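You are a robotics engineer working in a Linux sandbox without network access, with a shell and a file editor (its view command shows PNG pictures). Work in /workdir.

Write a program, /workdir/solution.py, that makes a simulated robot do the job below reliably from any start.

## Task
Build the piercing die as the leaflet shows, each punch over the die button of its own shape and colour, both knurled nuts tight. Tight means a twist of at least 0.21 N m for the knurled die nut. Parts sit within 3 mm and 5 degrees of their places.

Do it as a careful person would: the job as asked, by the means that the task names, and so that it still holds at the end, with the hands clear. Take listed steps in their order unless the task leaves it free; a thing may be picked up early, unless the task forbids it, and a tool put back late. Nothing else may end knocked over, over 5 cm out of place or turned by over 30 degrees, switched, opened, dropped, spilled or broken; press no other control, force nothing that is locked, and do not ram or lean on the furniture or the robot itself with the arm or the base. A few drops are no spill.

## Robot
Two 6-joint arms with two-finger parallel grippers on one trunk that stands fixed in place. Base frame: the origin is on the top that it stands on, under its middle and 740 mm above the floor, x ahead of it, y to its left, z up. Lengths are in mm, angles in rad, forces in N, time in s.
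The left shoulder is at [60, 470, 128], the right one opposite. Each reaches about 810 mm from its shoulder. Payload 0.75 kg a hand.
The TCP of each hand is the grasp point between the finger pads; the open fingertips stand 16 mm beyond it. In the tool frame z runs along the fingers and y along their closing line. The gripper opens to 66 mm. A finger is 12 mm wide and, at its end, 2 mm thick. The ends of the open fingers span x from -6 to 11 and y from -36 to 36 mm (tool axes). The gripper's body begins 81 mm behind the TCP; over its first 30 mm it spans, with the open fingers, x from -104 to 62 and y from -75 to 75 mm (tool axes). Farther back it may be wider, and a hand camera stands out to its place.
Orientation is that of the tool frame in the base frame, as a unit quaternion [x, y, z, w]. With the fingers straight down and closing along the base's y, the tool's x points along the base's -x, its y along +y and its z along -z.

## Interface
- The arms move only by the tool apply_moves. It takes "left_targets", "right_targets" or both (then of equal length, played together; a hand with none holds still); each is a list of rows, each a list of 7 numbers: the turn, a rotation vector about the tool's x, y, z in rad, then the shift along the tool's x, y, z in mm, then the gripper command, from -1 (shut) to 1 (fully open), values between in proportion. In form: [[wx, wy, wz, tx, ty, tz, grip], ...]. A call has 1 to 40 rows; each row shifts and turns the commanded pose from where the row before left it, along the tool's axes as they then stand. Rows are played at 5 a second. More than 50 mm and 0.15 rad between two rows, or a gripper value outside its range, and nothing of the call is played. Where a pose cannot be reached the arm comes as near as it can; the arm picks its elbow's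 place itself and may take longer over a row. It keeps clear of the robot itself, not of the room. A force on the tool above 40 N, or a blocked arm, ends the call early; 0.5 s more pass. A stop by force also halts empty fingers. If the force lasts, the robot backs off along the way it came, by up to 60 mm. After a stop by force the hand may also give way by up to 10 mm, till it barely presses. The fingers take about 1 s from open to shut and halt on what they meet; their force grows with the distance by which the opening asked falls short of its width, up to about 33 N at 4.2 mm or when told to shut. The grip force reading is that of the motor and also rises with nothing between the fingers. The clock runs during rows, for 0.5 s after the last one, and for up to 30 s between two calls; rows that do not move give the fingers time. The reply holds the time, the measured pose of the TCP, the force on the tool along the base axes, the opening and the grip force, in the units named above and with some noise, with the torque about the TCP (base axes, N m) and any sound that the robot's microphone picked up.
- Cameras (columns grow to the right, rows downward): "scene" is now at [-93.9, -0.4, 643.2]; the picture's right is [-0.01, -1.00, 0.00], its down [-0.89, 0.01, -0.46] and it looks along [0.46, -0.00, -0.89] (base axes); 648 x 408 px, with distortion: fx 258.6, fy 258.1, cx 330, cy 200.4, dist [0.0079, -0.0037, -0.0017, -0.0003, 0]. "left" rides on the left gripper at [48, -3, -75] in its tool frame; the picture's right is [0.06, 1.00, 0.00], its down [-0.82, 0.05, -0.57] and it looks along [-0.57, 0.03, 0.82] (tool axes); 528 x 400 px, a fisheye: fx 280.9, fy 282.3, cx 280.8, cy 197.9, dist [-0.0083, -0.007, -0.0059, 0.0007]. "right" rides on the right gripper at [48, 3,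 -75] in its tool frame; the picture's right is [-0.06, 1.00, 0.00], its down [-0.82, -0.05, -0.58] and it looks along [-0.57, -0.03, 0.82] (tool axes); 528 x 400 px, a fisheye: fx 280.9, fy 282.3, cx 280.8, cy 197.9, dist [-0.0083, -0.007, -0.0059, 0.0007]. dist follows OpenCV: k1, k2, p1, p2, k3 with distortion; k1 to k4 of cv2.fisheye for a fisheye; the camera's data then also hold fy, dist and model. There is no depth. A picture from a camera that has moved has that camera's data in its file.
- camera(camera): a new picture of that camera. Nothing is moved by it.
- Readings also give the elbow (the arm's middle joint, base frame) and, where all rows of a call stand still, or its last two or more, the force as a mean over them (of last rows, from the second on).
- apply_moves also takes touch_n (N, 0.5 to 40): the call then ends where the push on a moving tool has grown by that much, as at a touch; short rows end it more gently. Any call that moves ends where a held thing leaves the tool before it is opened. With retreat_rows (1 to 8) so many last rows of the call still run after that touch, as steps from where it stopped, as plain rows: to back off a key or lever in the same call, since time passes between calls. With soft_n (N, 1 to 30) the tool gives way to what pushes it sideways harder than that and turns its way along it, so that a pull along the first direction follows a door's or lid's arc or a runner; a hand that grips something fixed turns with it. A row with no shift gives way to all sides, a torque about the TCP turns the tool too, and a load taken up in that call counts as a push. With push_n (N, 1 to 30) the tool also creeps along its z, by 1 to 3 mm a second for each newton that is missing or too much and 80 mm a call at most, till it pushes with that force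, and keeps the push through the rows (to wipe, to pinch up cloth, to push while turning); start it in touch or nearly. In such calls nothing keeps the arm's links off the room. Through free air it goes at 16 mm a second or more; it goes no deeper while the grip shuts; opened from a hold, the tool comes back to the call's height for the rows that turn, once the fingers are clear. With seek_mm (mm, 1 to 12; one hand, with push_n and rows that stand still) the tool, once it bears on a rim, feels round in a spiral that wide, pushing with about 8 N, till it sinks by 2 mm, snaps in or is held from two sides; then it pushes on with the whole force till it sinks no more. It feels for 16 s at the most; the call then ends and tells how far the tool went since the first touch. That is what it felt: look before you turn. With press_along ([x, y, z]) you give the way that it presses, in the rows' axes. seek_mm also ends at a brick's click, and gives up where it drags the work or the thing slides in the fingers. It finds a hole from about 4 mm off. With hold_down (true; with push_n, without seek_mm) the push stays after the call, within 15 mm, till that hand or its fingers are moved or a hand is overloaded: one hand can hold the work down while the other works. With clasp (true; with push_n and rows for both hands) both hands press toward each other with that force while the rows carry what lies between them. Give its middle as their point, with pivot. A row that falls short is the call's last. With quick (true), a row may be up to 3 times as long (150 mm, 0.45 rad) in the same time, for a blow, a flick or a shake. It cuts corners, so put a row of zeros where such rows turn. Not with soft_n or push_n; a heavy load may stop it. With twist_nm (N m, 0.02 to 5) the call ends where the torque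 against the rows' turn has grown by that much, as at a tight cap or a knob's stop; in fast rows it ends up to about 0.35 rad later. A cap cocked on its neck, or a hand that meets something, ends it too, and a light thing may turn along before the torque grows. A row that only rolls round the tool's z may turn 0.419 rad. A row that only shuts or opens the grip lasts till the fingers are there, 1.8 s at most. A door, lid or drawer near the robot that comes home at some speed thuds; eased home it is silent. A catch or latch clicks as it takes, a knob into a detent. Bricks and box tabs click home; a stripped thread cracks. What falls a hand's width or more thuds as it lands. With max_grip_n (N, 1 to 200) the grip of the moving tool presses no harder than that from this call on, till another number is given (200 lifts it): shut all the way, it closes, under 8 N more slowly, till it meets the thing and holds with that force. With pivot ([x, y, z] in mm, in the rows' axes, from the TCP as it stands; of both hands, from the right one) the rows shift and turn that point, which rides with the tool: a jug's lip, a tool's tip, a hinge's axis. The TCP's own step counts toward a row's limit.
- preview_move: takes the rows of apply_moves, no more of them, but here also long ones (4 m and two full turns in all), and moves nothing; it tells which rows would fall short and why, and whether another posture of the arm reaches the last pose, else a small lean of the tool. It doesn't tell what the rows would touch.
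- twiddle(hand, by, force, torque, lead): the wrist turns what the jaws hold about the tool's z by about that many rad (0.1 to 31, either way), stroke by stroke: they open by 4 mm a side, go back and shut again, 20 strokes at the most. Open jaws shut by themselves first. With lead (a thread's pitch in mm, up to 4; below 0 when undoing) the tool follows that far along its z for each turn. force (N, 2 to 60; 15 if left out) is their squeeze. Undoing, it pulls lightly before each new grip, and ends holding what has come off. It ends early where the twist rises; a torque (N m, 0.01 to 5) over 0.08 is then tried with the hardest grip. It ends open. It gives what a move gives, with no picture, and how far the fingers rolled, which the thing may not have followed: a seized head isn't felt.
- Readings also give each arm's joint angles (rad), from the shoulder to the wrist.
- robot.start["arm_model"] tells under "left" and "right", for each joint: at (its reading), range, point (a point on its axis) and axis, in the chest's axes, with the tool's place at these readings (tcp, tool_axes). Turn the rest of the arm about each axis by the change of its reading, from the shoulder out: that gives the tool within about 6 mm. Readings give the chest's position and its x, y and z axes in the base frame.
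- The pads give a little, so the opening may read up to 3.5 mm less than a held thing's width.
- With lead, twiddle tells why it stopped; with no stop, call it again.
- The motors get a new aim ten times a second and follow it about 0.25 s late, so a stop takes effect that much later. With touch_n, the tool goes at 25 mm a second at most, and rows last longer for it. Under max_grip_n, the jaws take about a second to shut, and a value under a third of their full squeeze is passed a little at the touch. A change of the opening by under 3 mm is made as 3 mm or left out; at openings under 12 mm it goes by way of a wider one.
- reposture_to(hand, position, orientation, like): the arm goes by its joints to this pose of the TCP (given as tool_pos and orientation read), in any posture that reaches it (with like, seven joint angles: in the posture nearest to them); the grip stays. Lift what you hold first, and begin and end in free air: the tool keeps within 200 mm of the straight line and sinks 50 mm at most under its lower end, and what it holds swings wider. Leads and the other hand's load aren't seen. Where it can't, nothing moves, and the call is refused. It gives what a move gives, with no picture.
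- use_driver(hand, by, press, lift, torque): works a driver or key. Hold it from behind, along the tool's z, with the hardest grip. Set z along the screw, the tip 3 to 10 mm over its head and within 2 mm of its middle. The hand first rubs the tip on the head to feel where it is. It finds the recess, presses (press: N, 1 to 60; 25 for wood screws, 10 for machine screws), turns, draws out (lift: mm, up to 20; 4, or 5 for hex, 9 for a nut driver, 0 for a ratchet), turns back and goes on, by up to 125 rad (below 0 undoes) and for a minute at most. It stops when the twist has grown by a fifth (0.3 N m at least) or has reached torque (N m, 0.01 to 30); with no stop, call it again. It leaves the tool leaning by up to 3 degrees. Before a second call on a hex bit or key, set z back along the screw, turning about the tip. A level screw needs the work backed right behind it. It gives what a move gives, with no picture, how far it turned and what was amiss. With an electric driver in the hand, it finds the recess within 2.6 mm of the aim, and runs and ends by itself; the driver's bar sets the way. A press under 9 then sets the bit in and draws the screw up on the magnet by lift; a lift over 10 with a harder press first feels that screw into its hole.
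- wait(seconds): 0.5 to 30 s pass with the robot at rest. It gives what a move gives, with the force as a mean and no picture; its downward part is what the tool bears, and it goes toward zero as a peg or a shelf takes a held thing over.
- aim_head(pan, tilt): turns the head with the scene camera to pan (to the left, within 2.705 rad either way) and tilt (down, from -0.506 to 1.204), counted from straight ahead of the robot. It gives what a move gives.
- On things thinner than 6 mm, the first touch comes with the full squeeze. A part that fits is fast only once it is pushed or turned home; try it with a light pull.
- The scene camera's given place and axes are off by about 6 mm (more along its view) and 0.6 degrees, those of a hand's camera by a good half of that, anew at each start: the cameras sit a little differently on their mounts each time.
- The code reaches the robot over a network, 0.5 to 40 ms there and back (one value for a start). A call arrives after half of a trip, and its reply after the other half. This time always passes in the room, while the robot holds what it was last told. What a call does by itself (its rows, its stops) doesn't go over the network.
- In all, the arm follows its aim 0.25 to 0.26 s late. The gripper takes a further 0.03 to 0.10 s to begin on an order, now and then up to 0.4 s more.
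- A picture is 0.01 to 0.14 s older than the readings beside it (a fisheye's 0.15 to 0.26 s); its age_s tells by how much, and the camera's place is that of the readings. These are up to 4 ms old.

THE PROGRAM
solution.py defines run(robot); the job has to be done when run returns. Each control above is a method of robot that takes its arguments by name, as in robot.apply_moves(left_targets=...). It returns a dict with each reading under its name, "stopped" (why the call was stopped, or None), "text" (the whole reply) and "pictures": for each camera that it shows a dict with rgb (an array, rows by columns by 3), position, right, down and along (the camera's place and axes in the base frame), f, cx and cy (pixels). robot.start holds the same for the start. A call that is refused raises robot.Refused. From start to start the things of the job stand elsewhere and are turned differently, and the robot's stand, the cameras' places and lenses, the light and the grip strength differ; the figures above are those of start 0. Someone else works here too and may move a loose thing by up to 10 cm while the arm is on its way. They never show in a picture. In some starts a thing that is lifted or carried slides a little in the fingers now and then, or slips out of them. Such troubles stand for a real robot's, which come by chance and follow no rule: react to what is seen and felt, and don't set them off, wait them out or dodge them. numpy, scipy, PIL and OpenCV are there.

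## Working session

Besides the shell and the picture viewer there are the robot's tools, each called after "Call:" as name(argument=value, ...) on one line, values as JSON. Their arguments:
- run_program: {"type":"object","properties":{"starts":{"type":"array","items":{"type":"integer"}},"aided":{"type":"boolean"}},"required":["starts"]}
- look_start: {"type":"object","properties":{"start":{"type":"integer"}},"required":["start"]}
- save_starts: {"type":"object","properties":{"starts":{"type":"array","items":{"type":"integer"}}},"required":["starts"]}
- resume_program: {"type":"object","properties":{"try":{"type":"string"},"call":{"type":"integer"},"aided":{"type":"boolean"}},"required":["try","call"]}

Start 0 reads:
time_s: 0.0
left_tool_pos: [288.4, 34.1, 263.1]
left_orientation: [0.001, 1.0, 0.007, -0.004]
left_force: [-0.5, 0.3, -0.6]
left_wrist_torque: [-0.05, -0.02, -0.01]
left_finger_gap: 65.9
left_gripper_force: 0.0
left_joint angles: [1.087, 0.621, 0.0, 0.518, 0.0, 2.019, 1.086]
left_elbow: [163.8, 273.0, 337.1]
right_tool_pos: [361.6, -342.0, 259.2]
right_orientation: [0.0, 1.0, -0.003, -0.005]
right_force: [0.7, 0.2, -0.6]
right_wrist_torque: [0.05, 0.01, -0.01]
right_finger_gap: 65.9
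right_gripper_force: 0.0
right_joint angles: [0.403, -0.094, 0.0, 1.576, -0.002, 1.672, 0.401]
right_elbow: [89.1, -458.1, 432.0]
chest position: [-0.1, 0.0, 128.0]
chest axes: [[1.0, -0.0002, 0.0], [0.0002, 1.0, 0.0], [0.0, 0.0, 1.0]]
head pan, tilt: [-0.007, 1.094]
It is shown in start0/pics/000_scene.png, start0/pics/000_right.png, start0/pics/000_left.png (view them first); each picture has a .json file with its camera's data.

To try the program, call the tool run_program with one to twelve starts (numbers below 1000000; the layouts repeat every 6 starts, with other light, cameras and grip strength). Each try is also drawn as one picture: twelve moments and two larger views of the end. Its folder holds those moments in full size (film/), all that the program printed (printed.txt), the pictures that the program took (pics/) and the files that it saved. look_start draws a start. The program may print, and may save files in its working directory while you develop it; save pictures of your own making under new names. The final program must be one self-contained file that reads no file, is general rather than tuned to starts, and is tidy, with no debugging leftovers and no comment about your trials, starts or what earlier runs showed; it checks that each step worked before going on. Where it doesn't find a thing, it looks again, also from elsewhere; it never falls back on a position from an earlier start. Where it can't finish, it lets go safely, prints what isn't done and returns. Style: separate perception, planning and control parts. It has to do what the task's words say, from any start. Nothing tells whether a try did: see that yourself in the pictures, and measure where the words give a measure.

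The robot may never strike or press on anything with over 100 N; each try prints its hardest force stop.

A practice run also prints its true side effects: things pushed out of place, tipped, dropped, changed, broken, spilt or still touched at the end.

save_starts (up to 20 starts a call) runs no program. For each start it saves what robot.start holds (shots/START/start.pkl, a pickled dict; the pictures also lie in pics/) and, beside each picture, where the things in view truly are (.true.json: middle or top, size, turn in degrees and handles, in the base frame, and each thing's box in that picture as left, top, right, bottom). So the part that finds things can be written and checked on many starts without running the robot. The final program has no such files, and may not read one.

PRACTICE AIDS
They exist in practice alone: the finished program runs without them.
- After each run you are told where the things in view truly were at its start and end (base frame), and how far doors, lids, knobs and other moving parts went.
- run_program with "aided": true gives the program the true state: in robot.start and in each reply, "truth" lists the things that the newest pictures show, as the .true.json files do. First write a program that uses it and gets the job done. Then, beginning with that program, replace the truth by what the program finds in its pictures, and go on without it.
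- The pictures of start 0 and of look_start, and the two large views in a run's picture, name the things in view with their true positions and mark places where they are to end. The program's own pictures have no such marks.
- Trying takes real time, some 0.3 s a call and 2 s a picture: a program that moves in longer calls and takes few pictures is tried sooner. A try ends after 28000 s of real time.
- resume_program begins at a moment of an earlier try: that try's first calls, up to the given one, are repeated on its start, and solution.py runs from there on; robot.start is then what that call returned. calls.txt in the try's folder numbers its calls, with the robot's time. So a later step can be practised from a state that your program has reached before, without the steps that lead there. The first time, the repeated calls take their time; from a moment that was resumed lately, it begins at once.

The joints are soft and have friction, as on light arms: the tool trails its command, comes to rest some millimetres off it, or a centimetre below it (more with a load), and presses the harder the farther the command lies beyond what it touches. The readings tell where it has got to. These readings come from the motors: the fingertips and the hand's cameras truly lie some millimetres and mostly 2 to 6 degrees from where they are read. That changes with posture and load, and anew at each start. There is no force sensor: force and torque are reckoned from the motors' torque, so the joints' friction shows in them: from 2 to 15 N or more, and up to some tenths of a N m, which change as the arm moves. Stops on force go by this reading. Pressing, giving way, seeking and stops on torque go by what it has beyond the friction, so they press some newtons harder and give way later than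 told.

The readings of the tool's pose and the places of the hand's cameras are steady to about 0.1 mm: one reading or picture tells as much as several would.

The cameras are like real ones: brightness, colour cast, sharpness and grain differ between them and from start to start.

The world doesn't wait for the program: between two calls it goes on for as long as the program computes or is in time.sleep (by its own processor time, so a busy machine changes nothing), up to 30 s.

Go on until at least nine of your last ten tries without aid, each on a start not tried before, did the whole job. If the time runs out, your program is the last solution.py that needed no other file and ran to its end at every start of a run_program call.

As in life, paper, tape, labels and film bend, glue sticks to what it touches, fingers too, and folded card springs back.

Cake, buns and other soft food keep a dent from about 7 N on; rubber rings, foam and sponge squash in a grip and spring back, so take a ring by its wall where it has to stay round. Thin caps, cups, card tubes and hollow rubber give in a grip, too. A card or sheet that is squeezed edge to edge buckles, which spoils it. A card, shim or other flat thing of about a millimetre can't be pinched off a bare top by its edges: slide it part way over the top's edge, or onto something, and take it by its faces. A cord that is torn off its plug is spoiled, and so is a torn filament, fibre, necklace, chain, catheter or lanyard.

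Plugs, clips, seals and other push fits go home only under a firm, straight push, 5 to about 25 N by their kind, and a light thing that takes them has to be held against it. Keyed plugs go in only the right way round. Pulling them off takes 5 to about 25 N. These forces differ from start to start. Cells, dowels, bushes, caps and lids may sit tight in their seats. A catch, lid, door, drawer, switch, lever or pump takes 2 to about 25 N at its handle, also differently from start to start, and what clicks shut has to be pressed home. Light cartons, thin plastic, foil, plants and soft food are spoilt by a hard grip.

```bash
cd /workdir; ls -laR . | head -50; cat start0/pics/*.json; nproc; free -g; python3 -c "import cv2, scipy, numpy; print(cv2.__version__, scipy.__version__, numpy.__version__)"; pip list 2>/dev/null
```

```text
.:
total 16
drwxr-xr-x  4 agent agent 4096 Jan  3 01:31 .
drwxr-xr-x 22 root  root  4096 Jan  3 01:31 ..
drwxr-xr-x  2 agent agent 4096 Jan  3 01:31 pics
drwxr-xr-x  3 agent agent 4096 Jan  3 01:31 start0

./pics:
total 8
drwxr-xr-x 2 agent agent 4096 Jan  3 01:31 .
drwxr-xr-x 4 agent agent 4096 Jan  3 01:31 ..

./start0:
total 12
drwxr-xr-x 3 agent agent 4096 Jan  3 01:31 .
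drwxr-xr-x 4 agent agent 4096 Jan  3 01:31 ..
drwxr-xr-x 2 agent agent 4096 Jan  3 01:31 pics

./start0/pics:
total 948
drwxr-xr-x 2 agent agent   4096 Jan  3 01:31 .
drwxr-xr-x 3 agent agent   4096 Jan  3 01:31 ..
-rw-r--r-- 1 agent agent    271 Jan  1  1970 000_left.json
-rw-r--r-- 1 agent agent 318409 Jan  1  1970 000_left.png
-rw-r--r-- 1 agent agent    273 Jan  1  1970 000_right.json
-rw-r--r-- 1 agent agent 246199 Jan  1  1970 000_right.png
-rw-r--r-- 1 agent agent    270 Jan  1  1970 000_scene.json
-rw-r--r-- 1 agent agent 380108 Jan  1  1970 000_scene.png
{"position": [241.7, 29.9, 339.2], "right": [-0.0567, 0.9983, 0.0147], "down": [0.8206, 0.0383, 0.5702], "along": [0.5687, 0.0444, -0.8214], "f": 280.9, "cx": 280.8, "cy": 197.9, "fy": 282.3, "dist": [-0.0083, -0.007, -0.0059, 0.0007], "model": "fisheye", "age_s": 0.191}{"position": [314.5, -339.4, 334.2], "right": [0.0598, 0.9982, -0.0074], "down": [0.8219, -0.0451, 0.5679], "along": [0.5664, -0.04, -0.8231], "f": 280.9, "cx": 280.8, "cy": 197.9, "fy": 282.3, "dist": [-0.0083, -0.007, -0.0059, 0.0007], "model": "fisheye", "age_s": 0.228}{"position": [-93.9, -0.4, 643.2], "right": [-0.0075, -1.0, 0.0], "down": [-0.889, 0.0067, -0.4579], "along": [0.4579, -0.0035, -0.889], "f": 258.6, "cx": 330.0, "cy": 200.4, "fy": 258.1, "dist": [0.0079, -0.0037, -0.0017, -0.0003, 0], "model": "radial", "age_s": 0.022}2
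               total        used        free      shared  buff/cache   available
Mem:               3           0           3           0           0           3
Swap:              0           0           0
4.12.0 1.16.1 2.3.5
```

View /workdir/start0/pics/000_scene.png

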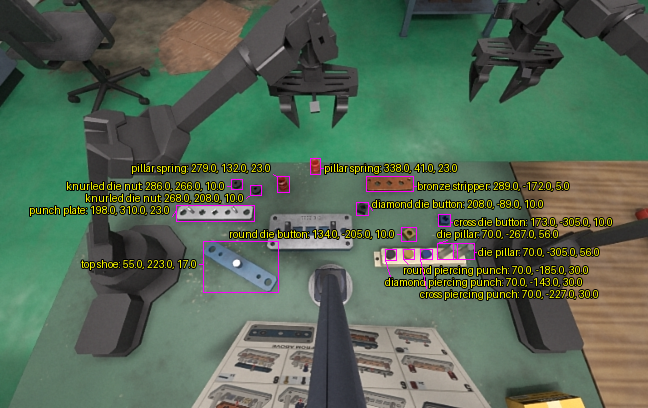

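View /workdir/start0/pics/000_right.png

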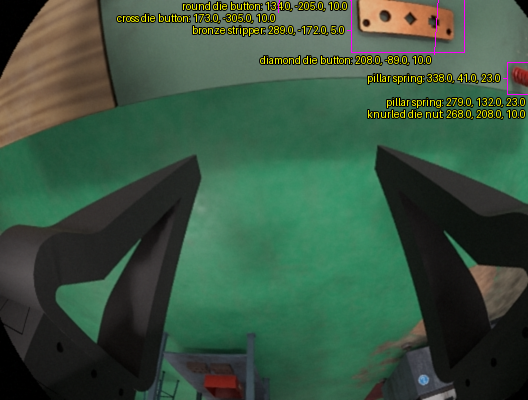

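View /workdir/start0/pics/000_left.png

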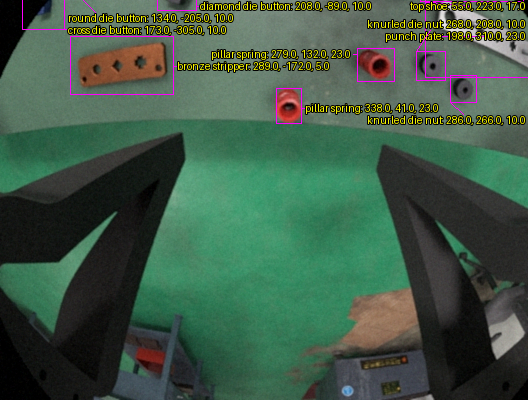

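Call:
save_starts(starts=[0,1,2,3,4,5,6,7,8,9,10,11])

```text
shots/0: start.pkl, pics/000_scene.true.json, pics/000_right.true.json, pics/000_left.true.json
shots/1: start.pkl, pics/000_scene.true.json, pics/000_right.true.json, pics/000_left.true.json
shots/2: start.pkl, pics/000_scene.true.json, pics/000_right.true.json, pics/000_left.true.json
shots/3: start.pkl, pics/000_scene.true.json, pics/000_right.true.json, pics/000_left.true.json
shots/4: start.pkl, pics/000_scene.true.json, pics/000_right.true.json, pics/000_left.true.json
shots/5: start.pkl, pics/000_scene.true.json, pics/000_right.true.json, pics/000_left.true.json
shots/6: start.pkl, pics/000_scene.true.json, pics/000_right.true.json, pics/000_left.true.json
shots/7: start.pkl, pics/000_scene.true.json, pics/000_right.true.json, pics/000_left.true.json
shots/8: start.pkl, pics/000_scene.true.json, pics/000_right.true.json, pics/000_left.true.json
shots/9: start.pkl, pics/000_scene.true.json, pics/000_right.true.json, pics/000_left.true.json
shots/10: start.pkl, pics/000_scene.true.json, pics/000_right.true.json, pics/000_left.true.json
shots/11: start.pkl, pics/000_scene.true.json, pics/000_right.true.json, pics/000_left.true.json
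```

Call:
look_start(start=1)

```text
time_s: 0.0
left_tool_pos: [395.4, 469.3, 204.1]
left_orientation: [0.003, 1.0, 0.001, -0.005]
left_force: [0.0, -0.7, -0.1]
left_wrist_torque: [-0.01, -0.03, 0.0]
left_finger_gap: 66.0
left_gripper_force: 0.1
left_joint angles: [0.003, -0.068, 0.0, 1.731, -0.002, 1.491, -0.002]
left_elbow: [99.0, 470.1, 430.9]
right_tool_pos: [365.6, -448.4, 320.5]
right_orientation: [0.0, 1.0, -0.001, -0.004]
right_force: [1.2, -0.7, 1.2]
right_wrist_torque: [-0.01, 0.01, 0.02]
right_finger_gap: 66.0
right_gripper_force: 0.1
right_joint angles: [0.072, -0.127, 0.0, 1.405, -0.002, 1.873, 0.072]
right_elbow: [81.1, -469.0, 433.0]
chest position: [0.1, -0.1, 127.9]
chest axes: [[1.0, -0.0002, 0.0], [0.0002, 1.0, 0.0], [0.0, 0.0, 1.0]]
head pan, tilt: [0.023, 1.201]
pictures: runs/002_start1/pics/000_scene.png, runs/002_start1/pics/000_right.png, runs/002_start1/pics/000_left.png
```

```bash
cd /workdir; cat shots/0/pics/000_scene.true.json; echo; python3 -c "
import pickle
d=pickle.load(open('shots/0/start.pkl','rb'))
for k,v in d.items():
    if k=='pictures':
        for c,p in v.items(): print(c,{a:(b if a!='rgb' else b.shape) for a,b in p.items()})
    else: print(k,v)
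"; ls -R runs
```

```text
{"time_s": 0.0, "things": [{"name": "die pillar", "centre": [70.0, -305.0, 56.0], "size": [16.0, 16.0, 101.0], "yaw": 90.0, "tilt": 0, "foot_top_z": [5.0, 106.0], "box": [453, 243, 474, 259]}, {"name": "die pillar", "centre": [70.0, -267.0, 56.0], "size": [16.0, 16.0, 101.0], "yaw": 90.0, "tilt": 0, "foot_top_z": [5.0, 106.0], "box": [437, 243, 457, 259]}, {"name": "round die button", "centre": [134.0, -205.0, 10.0], "size": [24.0, 24.0, 20.0], "yaw": 123.0, "tilt": 0, "foot_top_z": [0.0, 20.0], "box": [401, 227, 416, 241]}, {"name": "diamond die button", "centre": [208.0, -89.0, 10.0], "size": [24.0, 24.0, 20.0], "yaw": 66.0, "tilt": 0, "foot_top_z": [0.0, 20.0], "box": [356, 202, 368, 215]}, {"name": "cross die button", "centre": [173.0, -305.0, 10.0], "size": [24.0, 24.0, 20.0], "yaw": 85.0, "tilt": 0, "foot_top_z": [0.0, 20.0], "box": [438, 214, 450, 226]}, {"name": "bronze stripper", "centre": [289.0, -172.0, 5.0], "size": [132.0, 42.0, 10.0], "yaw": 91.0, "tilt": 0, "foot_top_z": [0.0, 10.0], "box": [366, 176, 413, 191]}, {"name": "pillar spring", "centre": [338.0, 41.0, 23.0], "size": [28.0, 28.0, 45.0], "yaw": 91.0, "tilt": 0, "foot_top_z": [0.0, 45.0], "box": [310, 158, 320, 174]}, {"name": "pillar spring", "centre": [279.0, 132.0, 23.0], "size": [28.0, 28.0, 45.0], "yaw": 81.0, "tilt": 0, "foot_top_z": [0.0, 45.0], "box": [277, 176, 289, 192]}, {"name": "punch plate", "centre": [198.0, 310.0, 23.0], "size": [202.0, 40.0, 46.0], "yaw": 90.0, "tilt": 0, "foot_top_z": [0.0, 46.0], "box": [176, 205, 254, 221]}, {"name": "round piercing punch", "centre": [70.0, -185.0, 30.0], "size": [22.0, 22.0, 50.0], "yaw": 90.0, "tilt": 0, "foot_top_z": [5.0, 55.0], "box": [403, 249, 414, 259]}, {"name": "diamond piercing punch", "centre": [70.0, -143.0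, 30.0], "size": [22.0, 22.0, 50.0], "yaw": 90.0, "tilt": 0, "foot_top_z": [5.0, 55.0], "box": [385, 249, 396, 260]}, {"name": "cross piercing punch", "centre": [70.0, -227.0, 30.0], "size": [22.0, 22.0, 50.0], "yaw": 90.0, "tilt": 0, "foot_top_z": [5.0, 55.0], "box": [420, 249, 432, 259]}, {"name": "top shoe", "centre": [55.0, 223.0, 17.0], "size": [202.0, 40.0, 33.0], "yaw": 61.0, "tilt": 0, "foot_top_z": [0.0, 33.0], "box": [203, 241, 278, 292]}, {"name": "knurled die nut", "centre": [268.0, 208.0, 10.0], "size": [28.0, 28.0, 19.0], "yaw": -95.0, "tilt": 0, "foot_top_z": [0.0, 19.0], "box": [250, 185, 261, 195]}, {"name": "knurled die nut", "centre": [286.0, 266.0, 10.0], "size": [28.0, 28.0, 19.0], "yaw": -121.0, "tilt": 0, "foot_top_z": [0.0, 19.0], "box": [231, 179, 242, 189]}]}
stopped None
text time_s: 0.0
left_tool_pos: [288.4, 34.1, 263.1]
left_orientation: [0.001, 1.0, 0.007, -0.004]
left_force: [-0.5, 0.3, -0.6]
left_wrist_torque: [-0.05, -0.02, -0.01]
left_finger_gap: 65.9
left_gripper_force: 0.0
left_joint angles: [1.087, 0.621, 0.0, 0.518, 0.0, 2.019, 1.086]
left_elbow: [163.8, 273.0, 337.1]
right_tool_pos: [361.6, -342.0, 259.2]
right_orientation: [0.0, 1.0, -0.003, -0.005]
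right_force: [0.7, 0.2, -0.6]
right_wrist_torque: [0.05, 0.01, -0.01]
right_finger_gap: 65.9
right_gripper_force: 0.0
right_joint angles: [0.403, -0.094, 0.0, 1.576, -0.002, 1.672, 0.401]
right_elbow: [89.1, -458.1, 432.0]
chest position: [-0.1, 0.0, 128.0]
chest axes: [[1.0, -0.0002, 0.0], [0.0002, 1.0, 0.0], [0.0, 0.0, 1.0]]
head pan, tilt: [-0.007, 1.094]
time_s 0.0
left_tool_pos [288.4, 34.1, 263.1]
left_orientation [0.001, 1.0, 0.007, -0.004]
left_force [-0.5, 0.3, -0.6]
left_wrist_torque [-0.05, -0.02, -0.01]
left_finger_gap 65.9
left_gripper_force 0.0
left_joint angles [1.087, 0.621, 0.0, 0.518, 0.0, 2.019, 1.086]
left_elbow [163.8, 273.0, 337.1]
right_tool_pos [361.6, -342.0, 259.2]
right_orientation [0.0, 1.0, -0.003, -0.005]
right_force [0.7, 0.2, -0.6]
right_wrist_torque [0.05, 0.01, -0.01]
right_finger_gap 65.9
right_gripper_force 0.0
right_joint angles [0.403, -0.094, 0.0, 1.576, -0.002, 1.672, 0.401]
right_elbow [89.1, -458.1, 432.0]
chest position [-0.1, 0.0, 128.0]
chest axes [[1.0, -0.0002, 0.0], [0.0002, 1.0, 0.0], [0.0, 0.0, 1.0]]
head pan, tilt [-0.007, 1.094]
scene {'position': array([-9.390e+01, -4.000e-01,  6.432e+02]), 'right': array([-0.0075, -1.    ,  0.    ]), 'down': array([-0.889 ,  0.0067, -0.4579]), 'along': array([ 0.4579, -0.0035, -0.889 ]), 'f': 258.6, 'cx': 330.0, 'cy': 200.4, 'fy': 258.1, 'dist': array([ 0.0079, -0.0037, -0.0017, -0.0003,  0.    ]), 'model': 'radial', 'age_s': 0.022, 'rgb': (408, 648, 3)}
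right {'position': array([ 314.5, -339.4,  334.2]), 'right': array([ 0.0598,  0.9982, -0.0074]), 'down': array([ 0.8219, -0.0451,  0.5679]), 'along': array([ 0.5664, -0.04  , -0.8231]), 'f': 280.9, 'cx': 280.8, 'cy': 197.9, 'fy': 282.3, 'dist': array([-0.0083, -0.007 , -0.0059,  0.0007]), 'model': 'fisheye', 'age_s': 0.228, 'rgb': (400, 528, 3)}
left {'position': array([241.7,  29.9, 339.2]), 'right': array([-0.0567,  0.9983,  0.0147]), 'down': array([0.8206, 0.0383, 0.5702]), 'along': array([ 0.5687,  0.0444, -0.8214]), 'f': 280.9, 'cx': 280.8, 'cy': 197.9, 'fy': 282.3, 'dist': array([-0.0083, -0.007 , -0.0059,  0.0007]), 'model': 'fisheye', 'age_s': 0.191, 'rgb': (400, 528, 3)}
arm_model {'left': {'at': [1.08804, 0.62064, 0.0, 0.51819, 0.00035, 2.019, 1.08559], 'range': [[-3.05433, 3.05433], [-1.81514, 1.22173], [0.0, 0.0], [0.03491, 3.10669], [-3.05433, 3.05433], [-1.8326, 2.19911], [-3.05433, 3.05433]], 'point': [[60.0, 470.0, -48.0], [60.0, 470.0, 0.0], [60.0, 470.0, 0.0], [163.5, 272.6, 209.4], [247.8, 111.7, 293.2], [290.0, 31.3, 335.0], [289.2, 32.8, 230.3]], 'axis': [[0.0, 0.0, -1.0], [0.8857, 0.4643, 0.0], [0.0, 0.0, 0.0], [0.8857, 0.4643, 0.0], [-0.4216, 0.8043, -0.4186], [0.8857, 0.4642, -0.0003], [0.0078, -0.0143, 0.9999]], 'slides': [False, False, False, False, False, False, False], 'tcp': [288.5, 34.1, 135.3], 'tool_axes': [[-1.0, 0.0017, 0.0071], [0.0018, 0.9999, 0.0143], [-0.007, 0.0143, -0.9999]]}, 'right': {'at': [0.40282, -0.0939, 0.0, 1.57621, -0.00227, 1.67168, 0.4009], 'range': [[-3.05433, 3.05433], [-1.81514, 1.22173], [0.0, 0.0], [0.03491, 3.10669], [-3.05433, 3.05433], [-1.8326, 2.19911], [-3.05433, 3.05433]], 'point': [[60.0, -470.0, -48.0], [60.0, -470.0, 0.0], [60.0, -470.0, 0.0], [88.7, -457.8, 304.3], [271.9, -379.7, 322.0], [363.6, -340.6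, 330.8], [362.5, -341.3, 226.1]], 'axis': [[0.0, 0.0, 1.0], [-0.3921, 0.9199, 0.0], [0.0, 0.0, 0.0], [-0.3921, 0.9199, 0.0], [0.9163, 0.3905, 0.0884], [-0.3919, 0.92, -0.0022], [-0.0105, -0.0069, -0.9999]], 'slides': [False, False, False, False, False, False, False], 'tcp': [361.5, -342.0, 131.1], 'tool_axes': [[-1.0, -0.0009, 0.0097], [-0.001, 1.0, -0.0069], [-0.0097, -0.0069, -0.9999]]}}
runs:
002_start1

runs/002_start1:
pics

runs/002_start1/pics:
000_left.json
000_left.png
000_right.json
000_right.png
000_scene.json
000_scene.png
```

```bash
cd /workdir; python3 -c "
from PIL import Image
ims=[Image.open(f'shots/{i}/pics/000_scene.png') for i in range(6)]
W=Image.new('RGB',(648*2,408*3))
for i,im in enumerate(ims): W.paste(im,(648*(i%2),408*(i//2)))
W.save('pics/all6.png')
"
```

```text
(no output)
```

View /workdir/pics/all6.png

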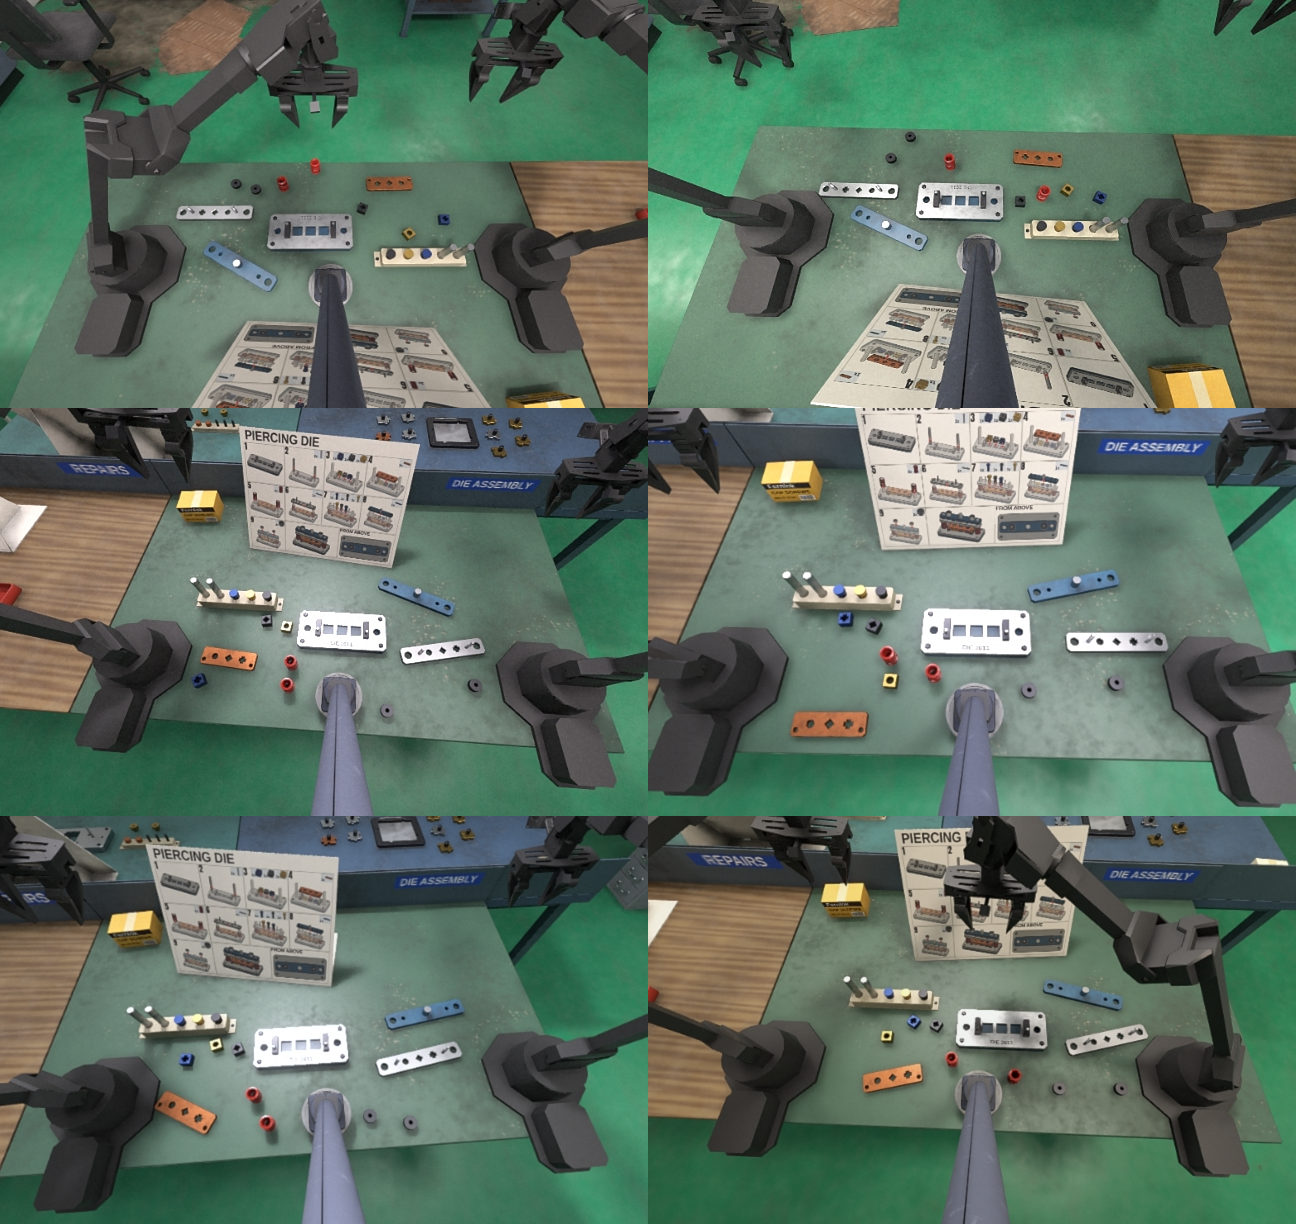

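```bash
cd /workdir; python3 -c "
from PIL import Image
im=Image.open('shots/3/pics/000_scene.png').crop((200,0,430,150)).resize((1380,900),Image.LANCZOS); im.save('pics/leaf3.png')
import json,pickle
for i in range(12):
    d=json.load(open(f'shots/{i}/pics/000_scene.true.json'))
    s=pickle.load(open(f'shots/{i}/start.pkl','rb'))
    print(i, s['left_tool_pos'], s['right_tool_pos'], s['head pan, tilt'], s['pictures']['scene']['position'], s['pictures']['scene']['f'], s['pictures']['left']['f'], s['pictures']['right']['f'], s['pictures']['left']['rgb'].shape,s['pictures']['scene']['rgb'].shape)
    for t in d['things']: print('   ',t['name'],t['centre'],t['yaw'], t['size'] if i==0 else '')
"
```

```text
0 [288.4, 34.1, 263.1] [361.6, -342.0, 259.2] [-0.007, 1.094] [-9.390e+01 -4.000e-01  6.432e+02] 258.6 280.9 280.9 (400, 528, 3) (408, 648, 3)
    die pillar [70.0, -305.0, 56.0] 90.0 [16.0, 16.0, 101.0]
    die pillar [70.0, -267.0, 56.0] 90.0 [16.0, 16.0, 101.0]
    round die button [134.0, -205.0, 10.0] 123.0 [24.0, 24.0, 20.0]
    diamond die button [208.0, -89.0, 10.0] 66.0 [24.0, 24.0, 20.0]
    cross die button [173.0, -305.0, 10.0] 85.0 [24.0, 24.0, 20.0]
    bronze stripper [289.0, -172.0, 5.0] 91.0 [132.0, 42.0, 10.0]
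    pillar spring [338.0, 41.0, 23.0] 91.0 [28.0, 28.0, 45.0]
    pillar spring [279.0, 132.0, 23.0] 81.0 [28.0, 28.0, 45.0]
    punch plate [198.0, 310.0, 23.0] 90.0 [202.0, 40.0, 46.0]
    round piercing punch [70.0, -185.0, 30.0] 90.0 [22.0, 22.0, 50.0]
    diamond piercing punch [70.0, -143.0, 30.0] 90.0 [22.0, 22.0, 50.0]
    cross piercing punch [70.0, -227.0, 30.0] 90.0 [22.0, 22.0, 50.0]
    top shoe [55.0, 223.0, 17.0] 61.0 [202.0, 40.0, 33.0]
    knurled die nut [268.0, 208.0, 10.0] -95.0 [28.0, 28.0, 19.0]
    knurled die nut [286.0, 266.0, 10.0] -121.0 [28.0, 28.0, 19.0]
1 [395.4, 469.3, 204.1] [365.6, -448.4, 320.5] [0.023, 1.201] [-101.9    1.3  636.7] 263.3 280.9 280.9 (400, 528, 3) (408, 648, 3)
    die pillar [70.0, -305.0, 56.0] 90.0 
    die pillar [70.0, -267.0, 56.0] 90.0 
    round die button [179.0, -224.0, 10.0] 52.0 
    diamond die button [145.0, -102.0, 10.0] 89.0 
    cross die button [160.0, -306.0, 10.0] 62.0 
    bronze stripper [275.0, -155.0, 5.0] 86.0 
    pillar spring [163.0, -159.0, 23.0] 69.0 
    pillar spring [249.0, 83.0, 23.0] 55.0 
    punch plate [167.0, 314.0, 23.0] 89.0 
    round piercing punch [70.0, -185.0, 30.0] 90.0 
    diamond piercing punch [70.0, -143.0, 30.0] 90.0 
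    cross piercing punch [70.0, -227.0, 30.0] 90.0 
    top shoe [70.0, 223.0, 17.0] 67.0 
    knurled die nut [262.0, 244.0, 10.0] -105.0 
    knurled die nut [332.0, 199.0, 10.0] -89.0 
2 [288.3, 304.0, 349.8] [395.3, -470.3, 204.5] [0.072, 1.094] [-94.    4.7 643.3] 268.5 280.9 280.9 (400, 528, 3) (408, 648, 3)
    die pillar [230.0, 355.0, 56.0] -90.0 
    die pillar [230.0, 317.0, 56.0] -90.0 
    round die button [163.0, 139.0, 10.0] -96.0 
    diamond die button [177.0, 193.0, 10.0] -79.0 
    cross die button [18.0, 322.0, 10.0] -57.0 
    bronze stripper [75.0, 268.0, 5.0] -95.0 
    pillar spring [69.0, 114.0, 23.0] -97.0 
    pillar spring [18.0, 115.0, 23.0] -87.0 
    punch plate [126.0, -244.0, 23.0] -78.0 
    round piercing punch [230.0, 235.0, 30.0] -90.0 
    diamond piercing punch [230.0, 193.0, 30.0] -90.0 
    cross piercing punch [230.0, 277.0, 30.0] -90.0 
    top shoe [277.0, -192.0, 17.0] -112.0 
    knurled die nut [-20.0, -106.0, 10.0] 52.0 
    knurled die nut [48.0, -305.0, 10.0] 84.0 
    leaflet [485.0, 66.0, 133.0] -96.0 
3 [263.0, 405.0, 295.6] [395.6, -469.6, 204.3] [0.012, 1.115] [-95.4   0.8 641.9] 334.5 280.9 280.9 (400, 528, 3) (408, 648, 3)
    die pillar [230.0, 355.0, 56.0] -90.0 
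    die pillar [230.0, 317.0, 56.0] -90.0 
    round die button [58.0, 159.0, 10.0] -92.0 
    diamond die button [170.0, 209.0, 10.0] -110.0 
    cross die button [183.0, 268.0, 10.0] -85.0 
    bronze stripper [-21.0, 260.0, 5.0] -89.0 
    pillar spring [104.0, 166.0, 23.0] -75.0 
    pillar spring [71.0, 78.0, 23.0] -91.0 
    punch plate [147.0, -282.0, 23.0] -89.0 
    round piercing punch [230.0, 235.0, 30.0] -90.0 
    diamond piercing punch [230.0, 193.0, 30.0] -90.0 
    cross piercing punch [230.0, 277.0, 30.0] -90.0 
    top shoe [277.0, -211.0, 17.0] -76.0 
    knurled die nut [45.0, -101.0, 10.0] 76.0 
    knurled die nut [62.0, -266.0, 10.0] 110.0 
    screw carton [545.0, 460.0, 30.0] -85.0 
4 [268.0, 389.0, 331.7] [395.5, -470.0, 204.3] [-0.068, 1.1] [-94.4  -4.5 642.9] 287.1 280.9 280.9 (400, 528, 3) (408, 648, 3)
    die pillar [230.0, 405.0, 56.0] -90.0 
    die pillar [230.0, 367.0, 56.0] -90.0 
    round die button [176.0, 248.0, 10.0] -72.0 
    diamond die button [164.0, 198.0, 10.0] -67.0 
    cross die button [145.0, 313.0, 10.0] -93.0 
    bronze stripper [29.0, 299.0, 5.0] -118.0 
    pillar spring [51.0, 151.0, 23.0] -59.0 
    pillar spring [-8.0, 120.0, 23.0] -60.0 
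    punch plate [113.0, -222.0, 23.0] -80.0 
    round piercing punch [230.0, 285.0, 30.0] -90.0 
    diamond piercing punch [230.0, 243.0, 30.0] -90.0 
    cross piercing punch [230.0, 327.0, 30.0] -90.0 
    top shoe [229.0, -262.0, 17.0] -80.0 
    knurled die nut [-7.0, -90.0, 10.0] 103.0 
    knurled die nut [-26.0, -172.0, 10.0] 68.0 
    leaflet [461.0, 158.0, 133.0] -100.0 
5 [374.0, 316.2, 256.7] [290.3, -6.5, 228.3] [0.037, 1.134] [-96.9   2.3 640.7] 280.4 280.9 280.9 (400, 528, 3) (408, 648, 3)
    die pillar [230.0, 305.0, 56.0] -90.0 
    die pillar [230.0, 267.0, 56.0] -90.0 
    round die button [130.0, 223.0, 10.0] -88.0 
    diamond die button [165.0, 110.0, 10.0] -118.0 
    cross die button [172.0, 165.0, 10.0] -122.0 
    bronze stripper [34.0, 195.0, 5.0] -76.0 
    pillar spring [77.0, 63.0, 23.0] -88.0 
    pillar spring [44.0, -78.0, 23.0] -71.0 
    punch plate [147.0, -305.0, 23.0] -75.0 
    round piercing punch [230.0, 185.0, 30.0] -90.0 
    diamond piercing punch [230.0, 143.0, 30.0] -90.0 
    cross piercing punch [230.0, 227.0, 30.0] -90.0 
    top shoe [270.0, -260.0, 17.0] -104.0 
    knurled die nut [24.0, -179.0, 10.0] 85.0 
    knurled die nut [29.0, -316.0, 10.0] 109.0 
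    leaflet [472.0, -13.0, 133.0] -85.0 
6 [350.5, 55.3, 227.7] [389.9, -288.5, 229.4] [-0.105, 1.201] [-102.3   -6.   636.7] 291.9 280.9 280.9 (400, 528, 3) (408, 648, 3)
    die pillar [70.0, -305.0, 56.0] 90.0 
    die pillar [70.0, -267.0, 56.0] 90.0 
    round die button [134.0, -205.0, 10.0] 123.0 
    diamond die button [208.0, -89.0, 10.0] 66.0 
    cross die button [173.0, -305.0, 10.0] 85.0 
    bronze stripper [289.0, -172.0, 5.0] 91.0 
    pillar spring [338.0, 41.0, 23.0] 91.0 
    pillar spring [279.0, 132.0, 23.0] 81.0 
    punch plate [198.0, 310.0, 23.0] 90.0 
    round piercing punch [70.0, -185.0, 30.0] 90.0 
    diamond piercing punch [70.0, -143.0, 30.0] 90.0 
    cross piercing punch [70.0, -227.0, 30.0] 90.0 
    top shoe [55.0, 223.0, 17.0] 61.0 
    knurled die nut [268.0, 208.0, 10.0] -95.0 
    knurled die nut [286.0, 266.0, 10.0] -121.0 
7 [396.4, 469.6, 266.4] [322.9, -342.1, 271.4] [0.148, 1.03] [-89.9  10.5 647.8] 320.0 280.9 280.9 (400, 528, 3) (408, 648, 3)
    die pillar [70.0, -305.0, 56.0] 90.0 
    die pillar [70.0, -267.0, 56.0] 90.0 
    round die button [179.0, -224.0, 10.0] 52.0 
    diamond die button [145.0, -102.0, 10.0] 89.0 
    cross die button [160.0, -306.0, 10.0] 62.0 
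    bronze stripper [275.0, -155.0, 5.0] 86.0 
    pillar spring [163.0, -159.0, 23.0] 69.0 
    pillar spring [249.0, 83.0, 23.0] 55.0 
    punch plate [167.0, 314.0, 23.0] 89.0 
    round piercing punch [70.0, -185.0, 30.0] 90.0 
    diamond piercing punch [70.0, -143.0, 30.0] 90.0 
    cross piercing punch [70.0, -227.0, 30.0] 90.0 
    top shoe [70.0, 223.0, 17.0] 67.0 
    knurled die nut [262.0, 244.0, 10.0] -105.0 
    knurled die nut [332.0, 199.0, 10.0] -89.0 
8 [276.1, 315.0, 332.9] [395.1, -470.2, 204.1] [-0.031, 1.201] [-102.    -1.9  636.7] 303.7 280.9 280.9 (400, 528, 3) (408, 648, 3)
    die pillar [230.0, 355.0, 56.0] -90.0 
    die pillar [230.0, 317.0, 56.0] -90.0 
    round die button [163.0, 139.0, 10.0] -96.0 
    diamond die button [177.0, 193.0, 10.0] -79.0 
    cross die button [18.0, 322.0, 10.0] -57.0 
    bronze stripper [75.0, 268.0, 5.0] -95.0 
    pillar spring [69.0, 114.0, 23.0] -97.0 
    pillar spring [18.0, 115.0, 23.0] -87.0 
    punch plate [126.0, -244.0, 23.0] -78.0 
    round piercing punch [230.0, 235.0, 30.0] -90.0 
    diamond piercing punch [230.0, 193.0, 30.0] -90.0 
    cross piercing punch [230.0, 277.0, 30.0] -90.0 
    top shoe [277.0, -192.0, 17.0] -112.0 
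    knurled die nut [-20.0, -106.0, 10.0] 52.0 
    knurled die nut [48.0, -305.0, 10.0] 84.0 
    leaflet [485.0, 66.0, 133.0] -96.0 
9 [390.5, 439.1, 271.7] [395.4, -469.6, 204.4] [-0.093, 1.201] [-102.2   -5.4  636.7] 319.6 280.9 280.9 (400, 528, 3) (408, 648, 3)
    die pillar [230.0, 355.0, 56.0] -90.0 
    die pillar [230.0, 317.0, 56.0] -90.0 
    round die button [58.0, 159.0, 10.0] -92.0 
    diamond die button [170.0, 209.0, 10.0] -110.0 
    cross die button [183.0, 268.0, 10.0] -85.0 
    bronze stripper [-21.0, 260.0, 5.0] -89.0 
    pillar spring [104.0, 166.0, 23.0] -75.0 
    pillar spring [71.0, 78.0, 23.0] -91.0 
    punch plate [147.0, -282.0, 23.0] -89.0 
    round piercing punch [230.0, 235.0, 30.0] -90.0 
    diamond piercing punch [230.0, 193.0, 30.0] -90.0 
    cross piercing punch [230.0, 277.0, 30.0] -90.0 
    top shoe [277.0, -211.0, 17.0] -76.0 
    knurled die nut [45.0, -101.0, 10.0] 76.0 
    knurled die nut [62.0, -266.0, 10.0] 110.0 
    screw carton [545.0, 460.0, 30.0] -85.0 
10 [248.5, 337.5, 358.7] [395.6, -469.9, 204.4] [0.002, 1.194] [-101.4    0.   637.1] 280.8 280.9 280.9 (400, 528, 3) (408, 648, 3)
    die pillar [230.0, 405.0, 56.0] -90.0 
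    die pillar [230.0, 367.0, 56.0] -90.0 
    round die button [176.0, 248.0, 10.0] -72.0 
    diamond die button [164.0, 198.0, 10.0] -67.0 
    cross die button [145.0, 313.0, 10.0] -93.0 
    bronze stripper [29.0, 299.0, 5.0] -118.0 
    pillar spring [51.0, 151.0, 23.0] -59.0 
    pillar spring [-8.0, 120.0, 23.0] -60.0 
    punch plate [113.0, -222.0, 23.0] -80.0 
    round piercing punch [230.0, 285.0, 30.0] -90.0 
    diamond piercing punch [230.0, 243.0, 30.0] -90.0 
    cross piercing punch [230.0, 327.0, 30.0] -90.0 
    top shoe [229.0, -262.0, 17.0] -80.0 
    knurled die nut [-7.0, -90.0, 10.0] 103.0 
    knurled die nut [-26.0, -172.0, 10.0] 68.0 
    leaflet [461.0, 158.0, 133.0] -100.0 
11 [323.5, 266.1, 263.4] [288.5, -36.6, 273.7] [-0.061, 1.133] [-96.8  -3.9 640.8] 276.0 280.9 280.9 (400, 528, 3) (408, 648, 3)
    die pillar [230.0, 305.0, 56.0] -90.0 
    die pillar [230.0, 267.0, 56.0] -90.0 
    round die button [130.0, 223.0, 10.0] -88.0 
    diamond die button [165.0, 109.0, 10.0] -118.0 
    cross die button [172.0, 165.0, 10.0] -122.0 
    bronze stripper [34.0, 195.0, 5.0] -76.0 
    pillar spring [77.0, 63.0, 23.0] -88.0 
    pillar spring [44.0, -78.0, 23.0] -71.0 
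    punch plate [147.0, -305.0, 23.0] -75.0 
    round piercing punch [230.0, 185.0, 30.0] -90.0 
    diamond piercing punch [230.0, 143.0, 30.0] -90.0 
    cross piercing punch [230.0, 227.0, 30.0] -90.0 
    top shoe [270.0, -261.0, 17.0] -104.0 
    knurled die nut [24.0, -179.0, 10.0] 85.0 
    knurled die nut [29.0, -316.0, 10.0] 109.0 
    leaflet [472.0, -13.0, 133.0] -85.0 
```

View /workdir/pics/leaf3.png

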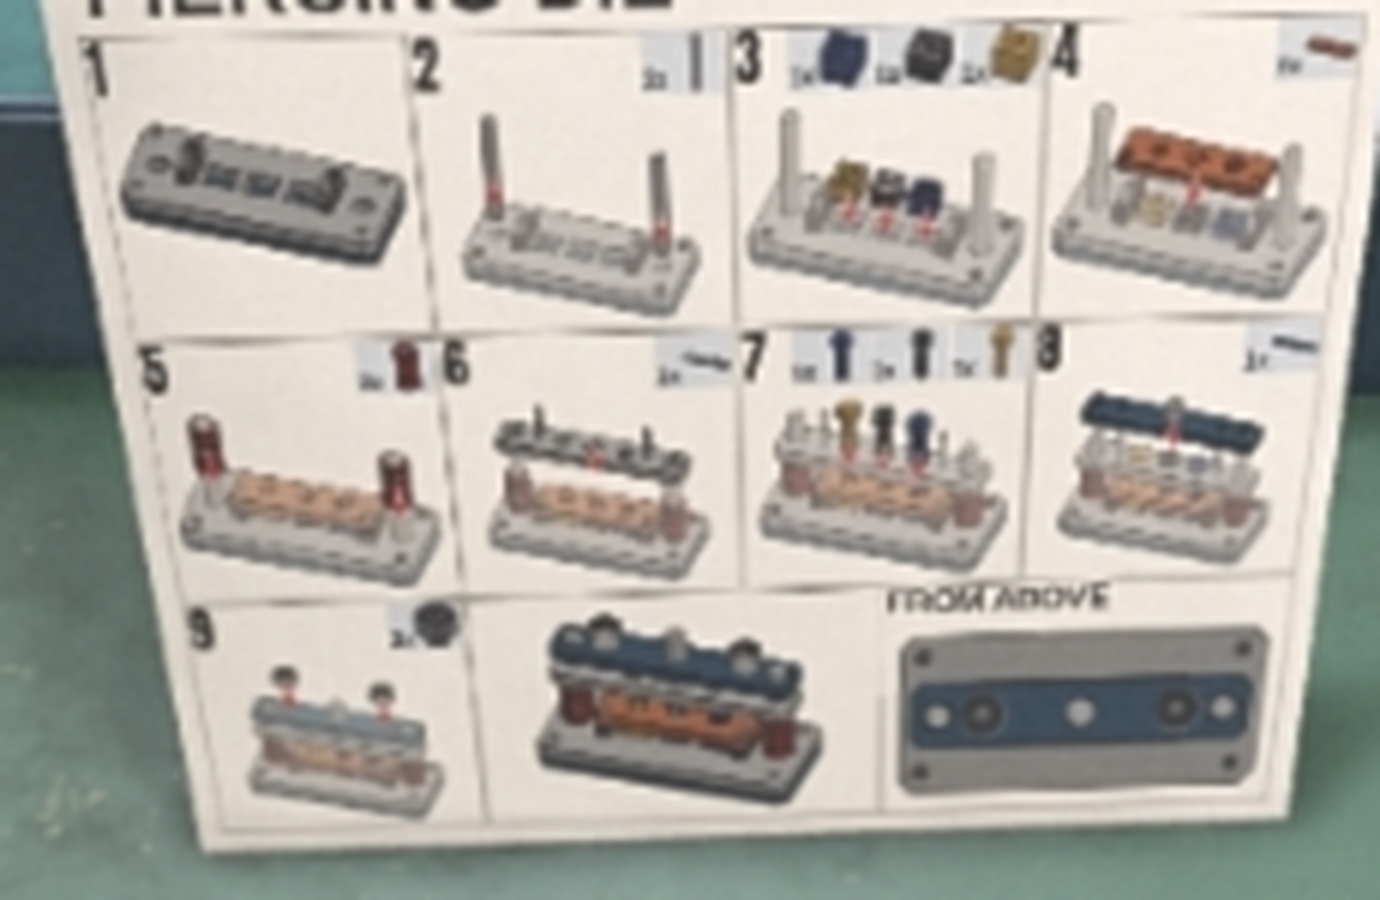

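View /workdir/runs/002_start1/pics/000_scene.png

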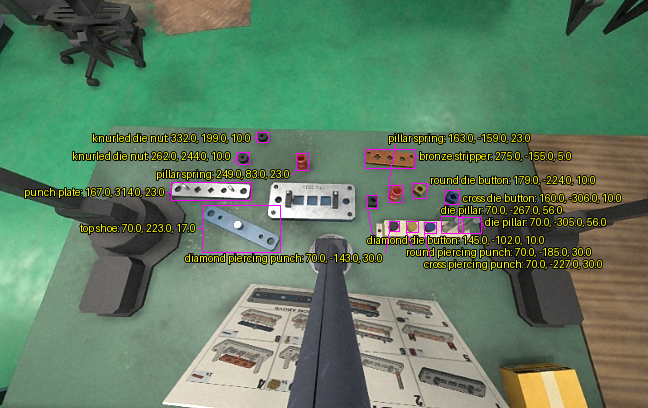

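```bash
cd /workdir; cat > solution.py <<'EOF'
import numpy as np, time, os, sys
from scipy.spatial.transform import Rotation as Rot

def pose(r,h): return Rot.from_quat(r[h+'_orientation']).as_matrix(), np.array(r[h+'_tool_pos'])
def down(yaw,tilt=0):
    return Rot.from_euler('z',yaw,degrees=True).as_matrix()@np.diag([-1.,1,-1])@Rot.from_euler('y',tilt,degrees=True).as_matrix()
def rows(R0,p0,R1,p1,g,step=30):
    w=Rot.from_matrix(R0.T@R1).as_rotvec()
    n=int(max(1,np.ceil(np.linalg.norm(p1-p0)/step),np.ceil(np.linalg.norm(w)/0.14)))
    out=[];R=R0
    for i in range(n):
        out.append([*map(float,w/n),*map(float,R.T@(p1-p0)/n),g]); R=R@Rot.from_rotvec(w/n).as_matrix()
    return out
def run(robot):
    print(os.getcwd(), os.listdir('.'), sys.version, os.cpu_count(), os.path.exists('/workdir/shots'))
    print([a for a in dir(robot) if not a.startswith('_')])
    r=robot.start
    print(r.keys())
    print(r.get('truth'))
    def show(r,h='left'):
        R,p=pose(r,h); print(round(r['time_s'],2),p,np.round(Rot.from_matrix(down(0).T@R).as_rotvec(degrees=True),2),r[h+'_force'],r['stopped'],list(r.get('pictures',{}).keys()))
    for i in range(3):
        t=time.time(); r=robot.apply_moves(left_targets=[[0,0,0,0,0,0,1]]); show(r); print('dt',time.time()-t)
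    print(r['text']); print(r.keys())
    for i in range(4):
        r=robot.apply_moves(left_targets=[[0,0,0,1,0,0,1]]); show(r)
    for i in range(4):
        r=robot.apply_moves(left_targets=[[0,0,0,-1,0,0,1]]); show(r)
    for (p1,yaw,tilt) in [((230,330,220),0,0),((200,230,180),0,-20),((150,230,150),0,-20),((60,150,150),0,-20),((150,100,150),-90,0),((150,40,120),-90,-20),((150,0,120),0,-20)]:
        R,p=pose(r,'left')
        r=robot.apply_moves(left_targets=rows(R,p,down(yaw,tilt),np.array(p1,float),1)+[[0,0,0,0,0,0,1]]*2); show(r); print(p1,yaw,tilt)
        t=time.time(); c=robot.camera(camera='left'); print('cam dt',time.time()-t, c.keys())
    print(c['text']); print(c.get('truth'))
EOF
```

```text
(no output)
```

Call:
run_program(starts=[3], aided=true)

```text
start 3: the program ran to its end; ended at 23 s after 25 calls; force stops 0; side effects: none; picture: runs/003_start3/film.png
truly, at the start (base frame, mm): die pillar middle [230.0, 355.0, 56.0], turned -90.0 degrees; die pillar middle [230.0, 317.0, 56.0], turned -90.0 degrees; round die button middle [58.0, 159.0, 10.0], turned -92.0 degrees; diamond die button middle [170.0, 209.0, 10.0], turned -110.0 degrees; cross die button middle [183.0, 268.0, 10.0], turned -85.0 degrees; bronze stripper middle [-21.0, 260.0, 5.0], turned -89.0 degrees; pillar spring middle [104.0, 166.0, 23.0], turned -75.0 degrees; pillar spring middle [71.0, 78.0, 23.0], turned -91.0 degrees; punch plate middle [147.0, -282.0, 23.0], turned -89.0 degrees; round piercing punch middle [230.0, 235.0, 30.0], turned -90.0 degrees; diamond piercing punch middle [230.0, 193.0, 30.0], turned -90.0 degrees; cross piercing punch middle [230.0, 277.0, 30.0], turned -90.0 degrees; top shoe middle [277.0, -211.0, 17.0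], turned -76.0 degrees; knurled die nut middle [45.0, -101.0, 10.0], turned 76.0 degrees; knurled die nut middle [62.0, -266.0, 10.0], turned 110.0 degrees; screw carton middle [545.0, 460.0, 30.0], turned -85.0 degrees
truly, at the end (base frame, mm): die pillar middle [230.0, 355.0, 56.0], turned -90.0 degrees; die pillar middle [230.0, 317.0, 56.0], turned -90.0 degrees; round die button middle [58.0, 159.0, 10.0], turned -92.0 degrees; diamond die button middle [170.0, 209.0, 10.0], turned -110.0 degrees; cross die button middle [183.0, 268.0, 10.0], turned -85.0 degrees; bronze stripper middle [-21.0, 260.0, 5.0], turned -89.0 degrees; pillar spring middle [104.0, 166.0, 23.0], turned -75.0 degrees; pillar spring middle [71.0, 78.0, 23.0], turned -91.0 degrees; punch plate middle [147.0, -282.0, 23.0], turned -89.0 degrees; round piercing punch middle [230.0, 235.0, 30.0], turned -90.0 degrees; diamond piercing punch middle [230.0, 193.0, 30.0], turned -90.0 degrees; cross piercing punch middle [230.0, 277.0, 30.0], turned -90.0 degrees; top shoe middle [277.0, -211.0, 17.0], turned -76.0 degrees; knurled die nut middle [45.0, -101.0, 10.0], turned 76.0 degrees; knurled die nut middle [62.0, -266.0, 10.0], turned 110.0 degrees; leaflet middle [474.0, 19.0, 133.0], turned -86.0 degrees
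_keys(['stopped', 'text', 'taken', 'truth', 'pictures'])
23.0 [150.5   2.4 114.5] [ -0.46 -19.45   0.35] [-0.9, 19.0, -3.2] None []
(150, 0, 120) 0 -20
cam dt 0.6573631763458252 dict_keys(['stopped', 'text', 'taken', 'truth', 'pictures'])
taken
[{'name': 'die pillar', 'centre': [230.0, 355.0, 56.0], 'size': [16.0, 16.0, 101.0], 'yaw': -90.0, 'tilt': 0, 'foot_top_z': [5.0, 106.0]}, {'name': 'die pillar', 'centre': [230.0, 317.0, 56.0], 'size': [16.0, 16.0, 101.0], 'yaw': -90.0, 'tilt': 0, 'foot_top_z': [5.0, 106.0]}, {'name': 'round die button', 'centre': [58.0, 159.0, 10.0], 'size': [24.0, 24.0, 20.0], 'yaw': -92.0, 'tilt': 0, 'foot_top_z': [0.0, 20.0]}, {'name': 'diamond die button', 'centre': [170.0, 209.0, 10.0], 'size': [24.0, 24.0, 20.0], 'yaw': -110.0, 'tilt': 0, 'foot_top_z': [0.0, 20.0]}, {'name': 'cross die button', 'centre': [183.0, 268.0, 10.0], 'size': [24.0, 24.0, 20.0], 'yaw': -85.0, 'tilt': 0, 'foot_top_z': [0.0, 20.0]}, {'name': 'bronze stripper', 'centre': [-21.0, 260.0, 5.0], 'size': [132.0, 42.0, 10.0], 'yaw': -89.0, 'tilt': 0, 'foot_top_z': [0.0, 10.0]}, {'name': 'pillar spring', 'centre': [104.0, 166.0, 23.0], 'size': [28.0, 28.0, 45.0], 'yaw': -75.0, 'tilt': 0, 'foot_top_z': [0.0, 45.0]}, {'name': 'pillar spring', 'centre': [71.0, 78.0, 23.0], 'size': [28.0, 28.0, 45.0], 'yaw': -91.0, 'tilt': 0, 'foot_top_z': [0.0, 45.0]}, {'name': 'punch plate', 'centre': [147.0, -282.0, 23.0], 'size': [202.0, 40.0, 46.0], 'yaw': -89.0, 'tilt': 0, 'foot_top_z': [0.0, 46.0]}, {'name': 'round piercing punch', 'centre': [230.0, 235.0, 30.0], 'size': [22.0, 22.0, 50.0], 'yaw': -90.0, 'tilt': 0, 'foot_top_z': [5.0, 55.0]}, {'name': 'diamond piercing punch', 'centre': [230.0, 193.0, 30.0], 'size': [22.0, 22.0, 50.0], 'yaw': -90.0, 'tilt': 0, 'foot_top_z': [5.0, 55.0]}, {'name':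 'cross piercing punch', 'centre': [230.0, 277.0, 30.0], 'size': [22.0, 22.0, 50.0], 'yaw': -90.0, 'tilt': 0, 'foot_top_z': [5.0, 55.0]}, {'name': 'top shoe', 'centre': [277.0, -211.0, 17.0], 'size': [202.0, 40.0, 33.0], 'yaw': -76.0, 'tilt': 0, 'foot_top_z': [0.0, 33.0]}, {'name': 'knurled die nut', 'centre': [45.0, -101.0, 10.0], 'size': [28.0, 28.0, 19.0], 'yaw': 76.0, 'tilt': 0, 'foot_top_z': [0.0, 19.0]}, {'name': 'knurled die nut', 'centre': [62.0, -266.0, 10.0], 'size': [28.0, 28.0, 19.0], 'yaw': 110.0, 'tilt': 0, 'foot_top_z': [0.0, 19.0]}, {'name': 'leaflet', 'centre': [474.0, 19.0, 133.0], 'size': [420.0, 193.0, 265.0], 'yaw': -86.0, 'tilt': 0, 'foot_top_z': [0.0, 265.0]}]
```

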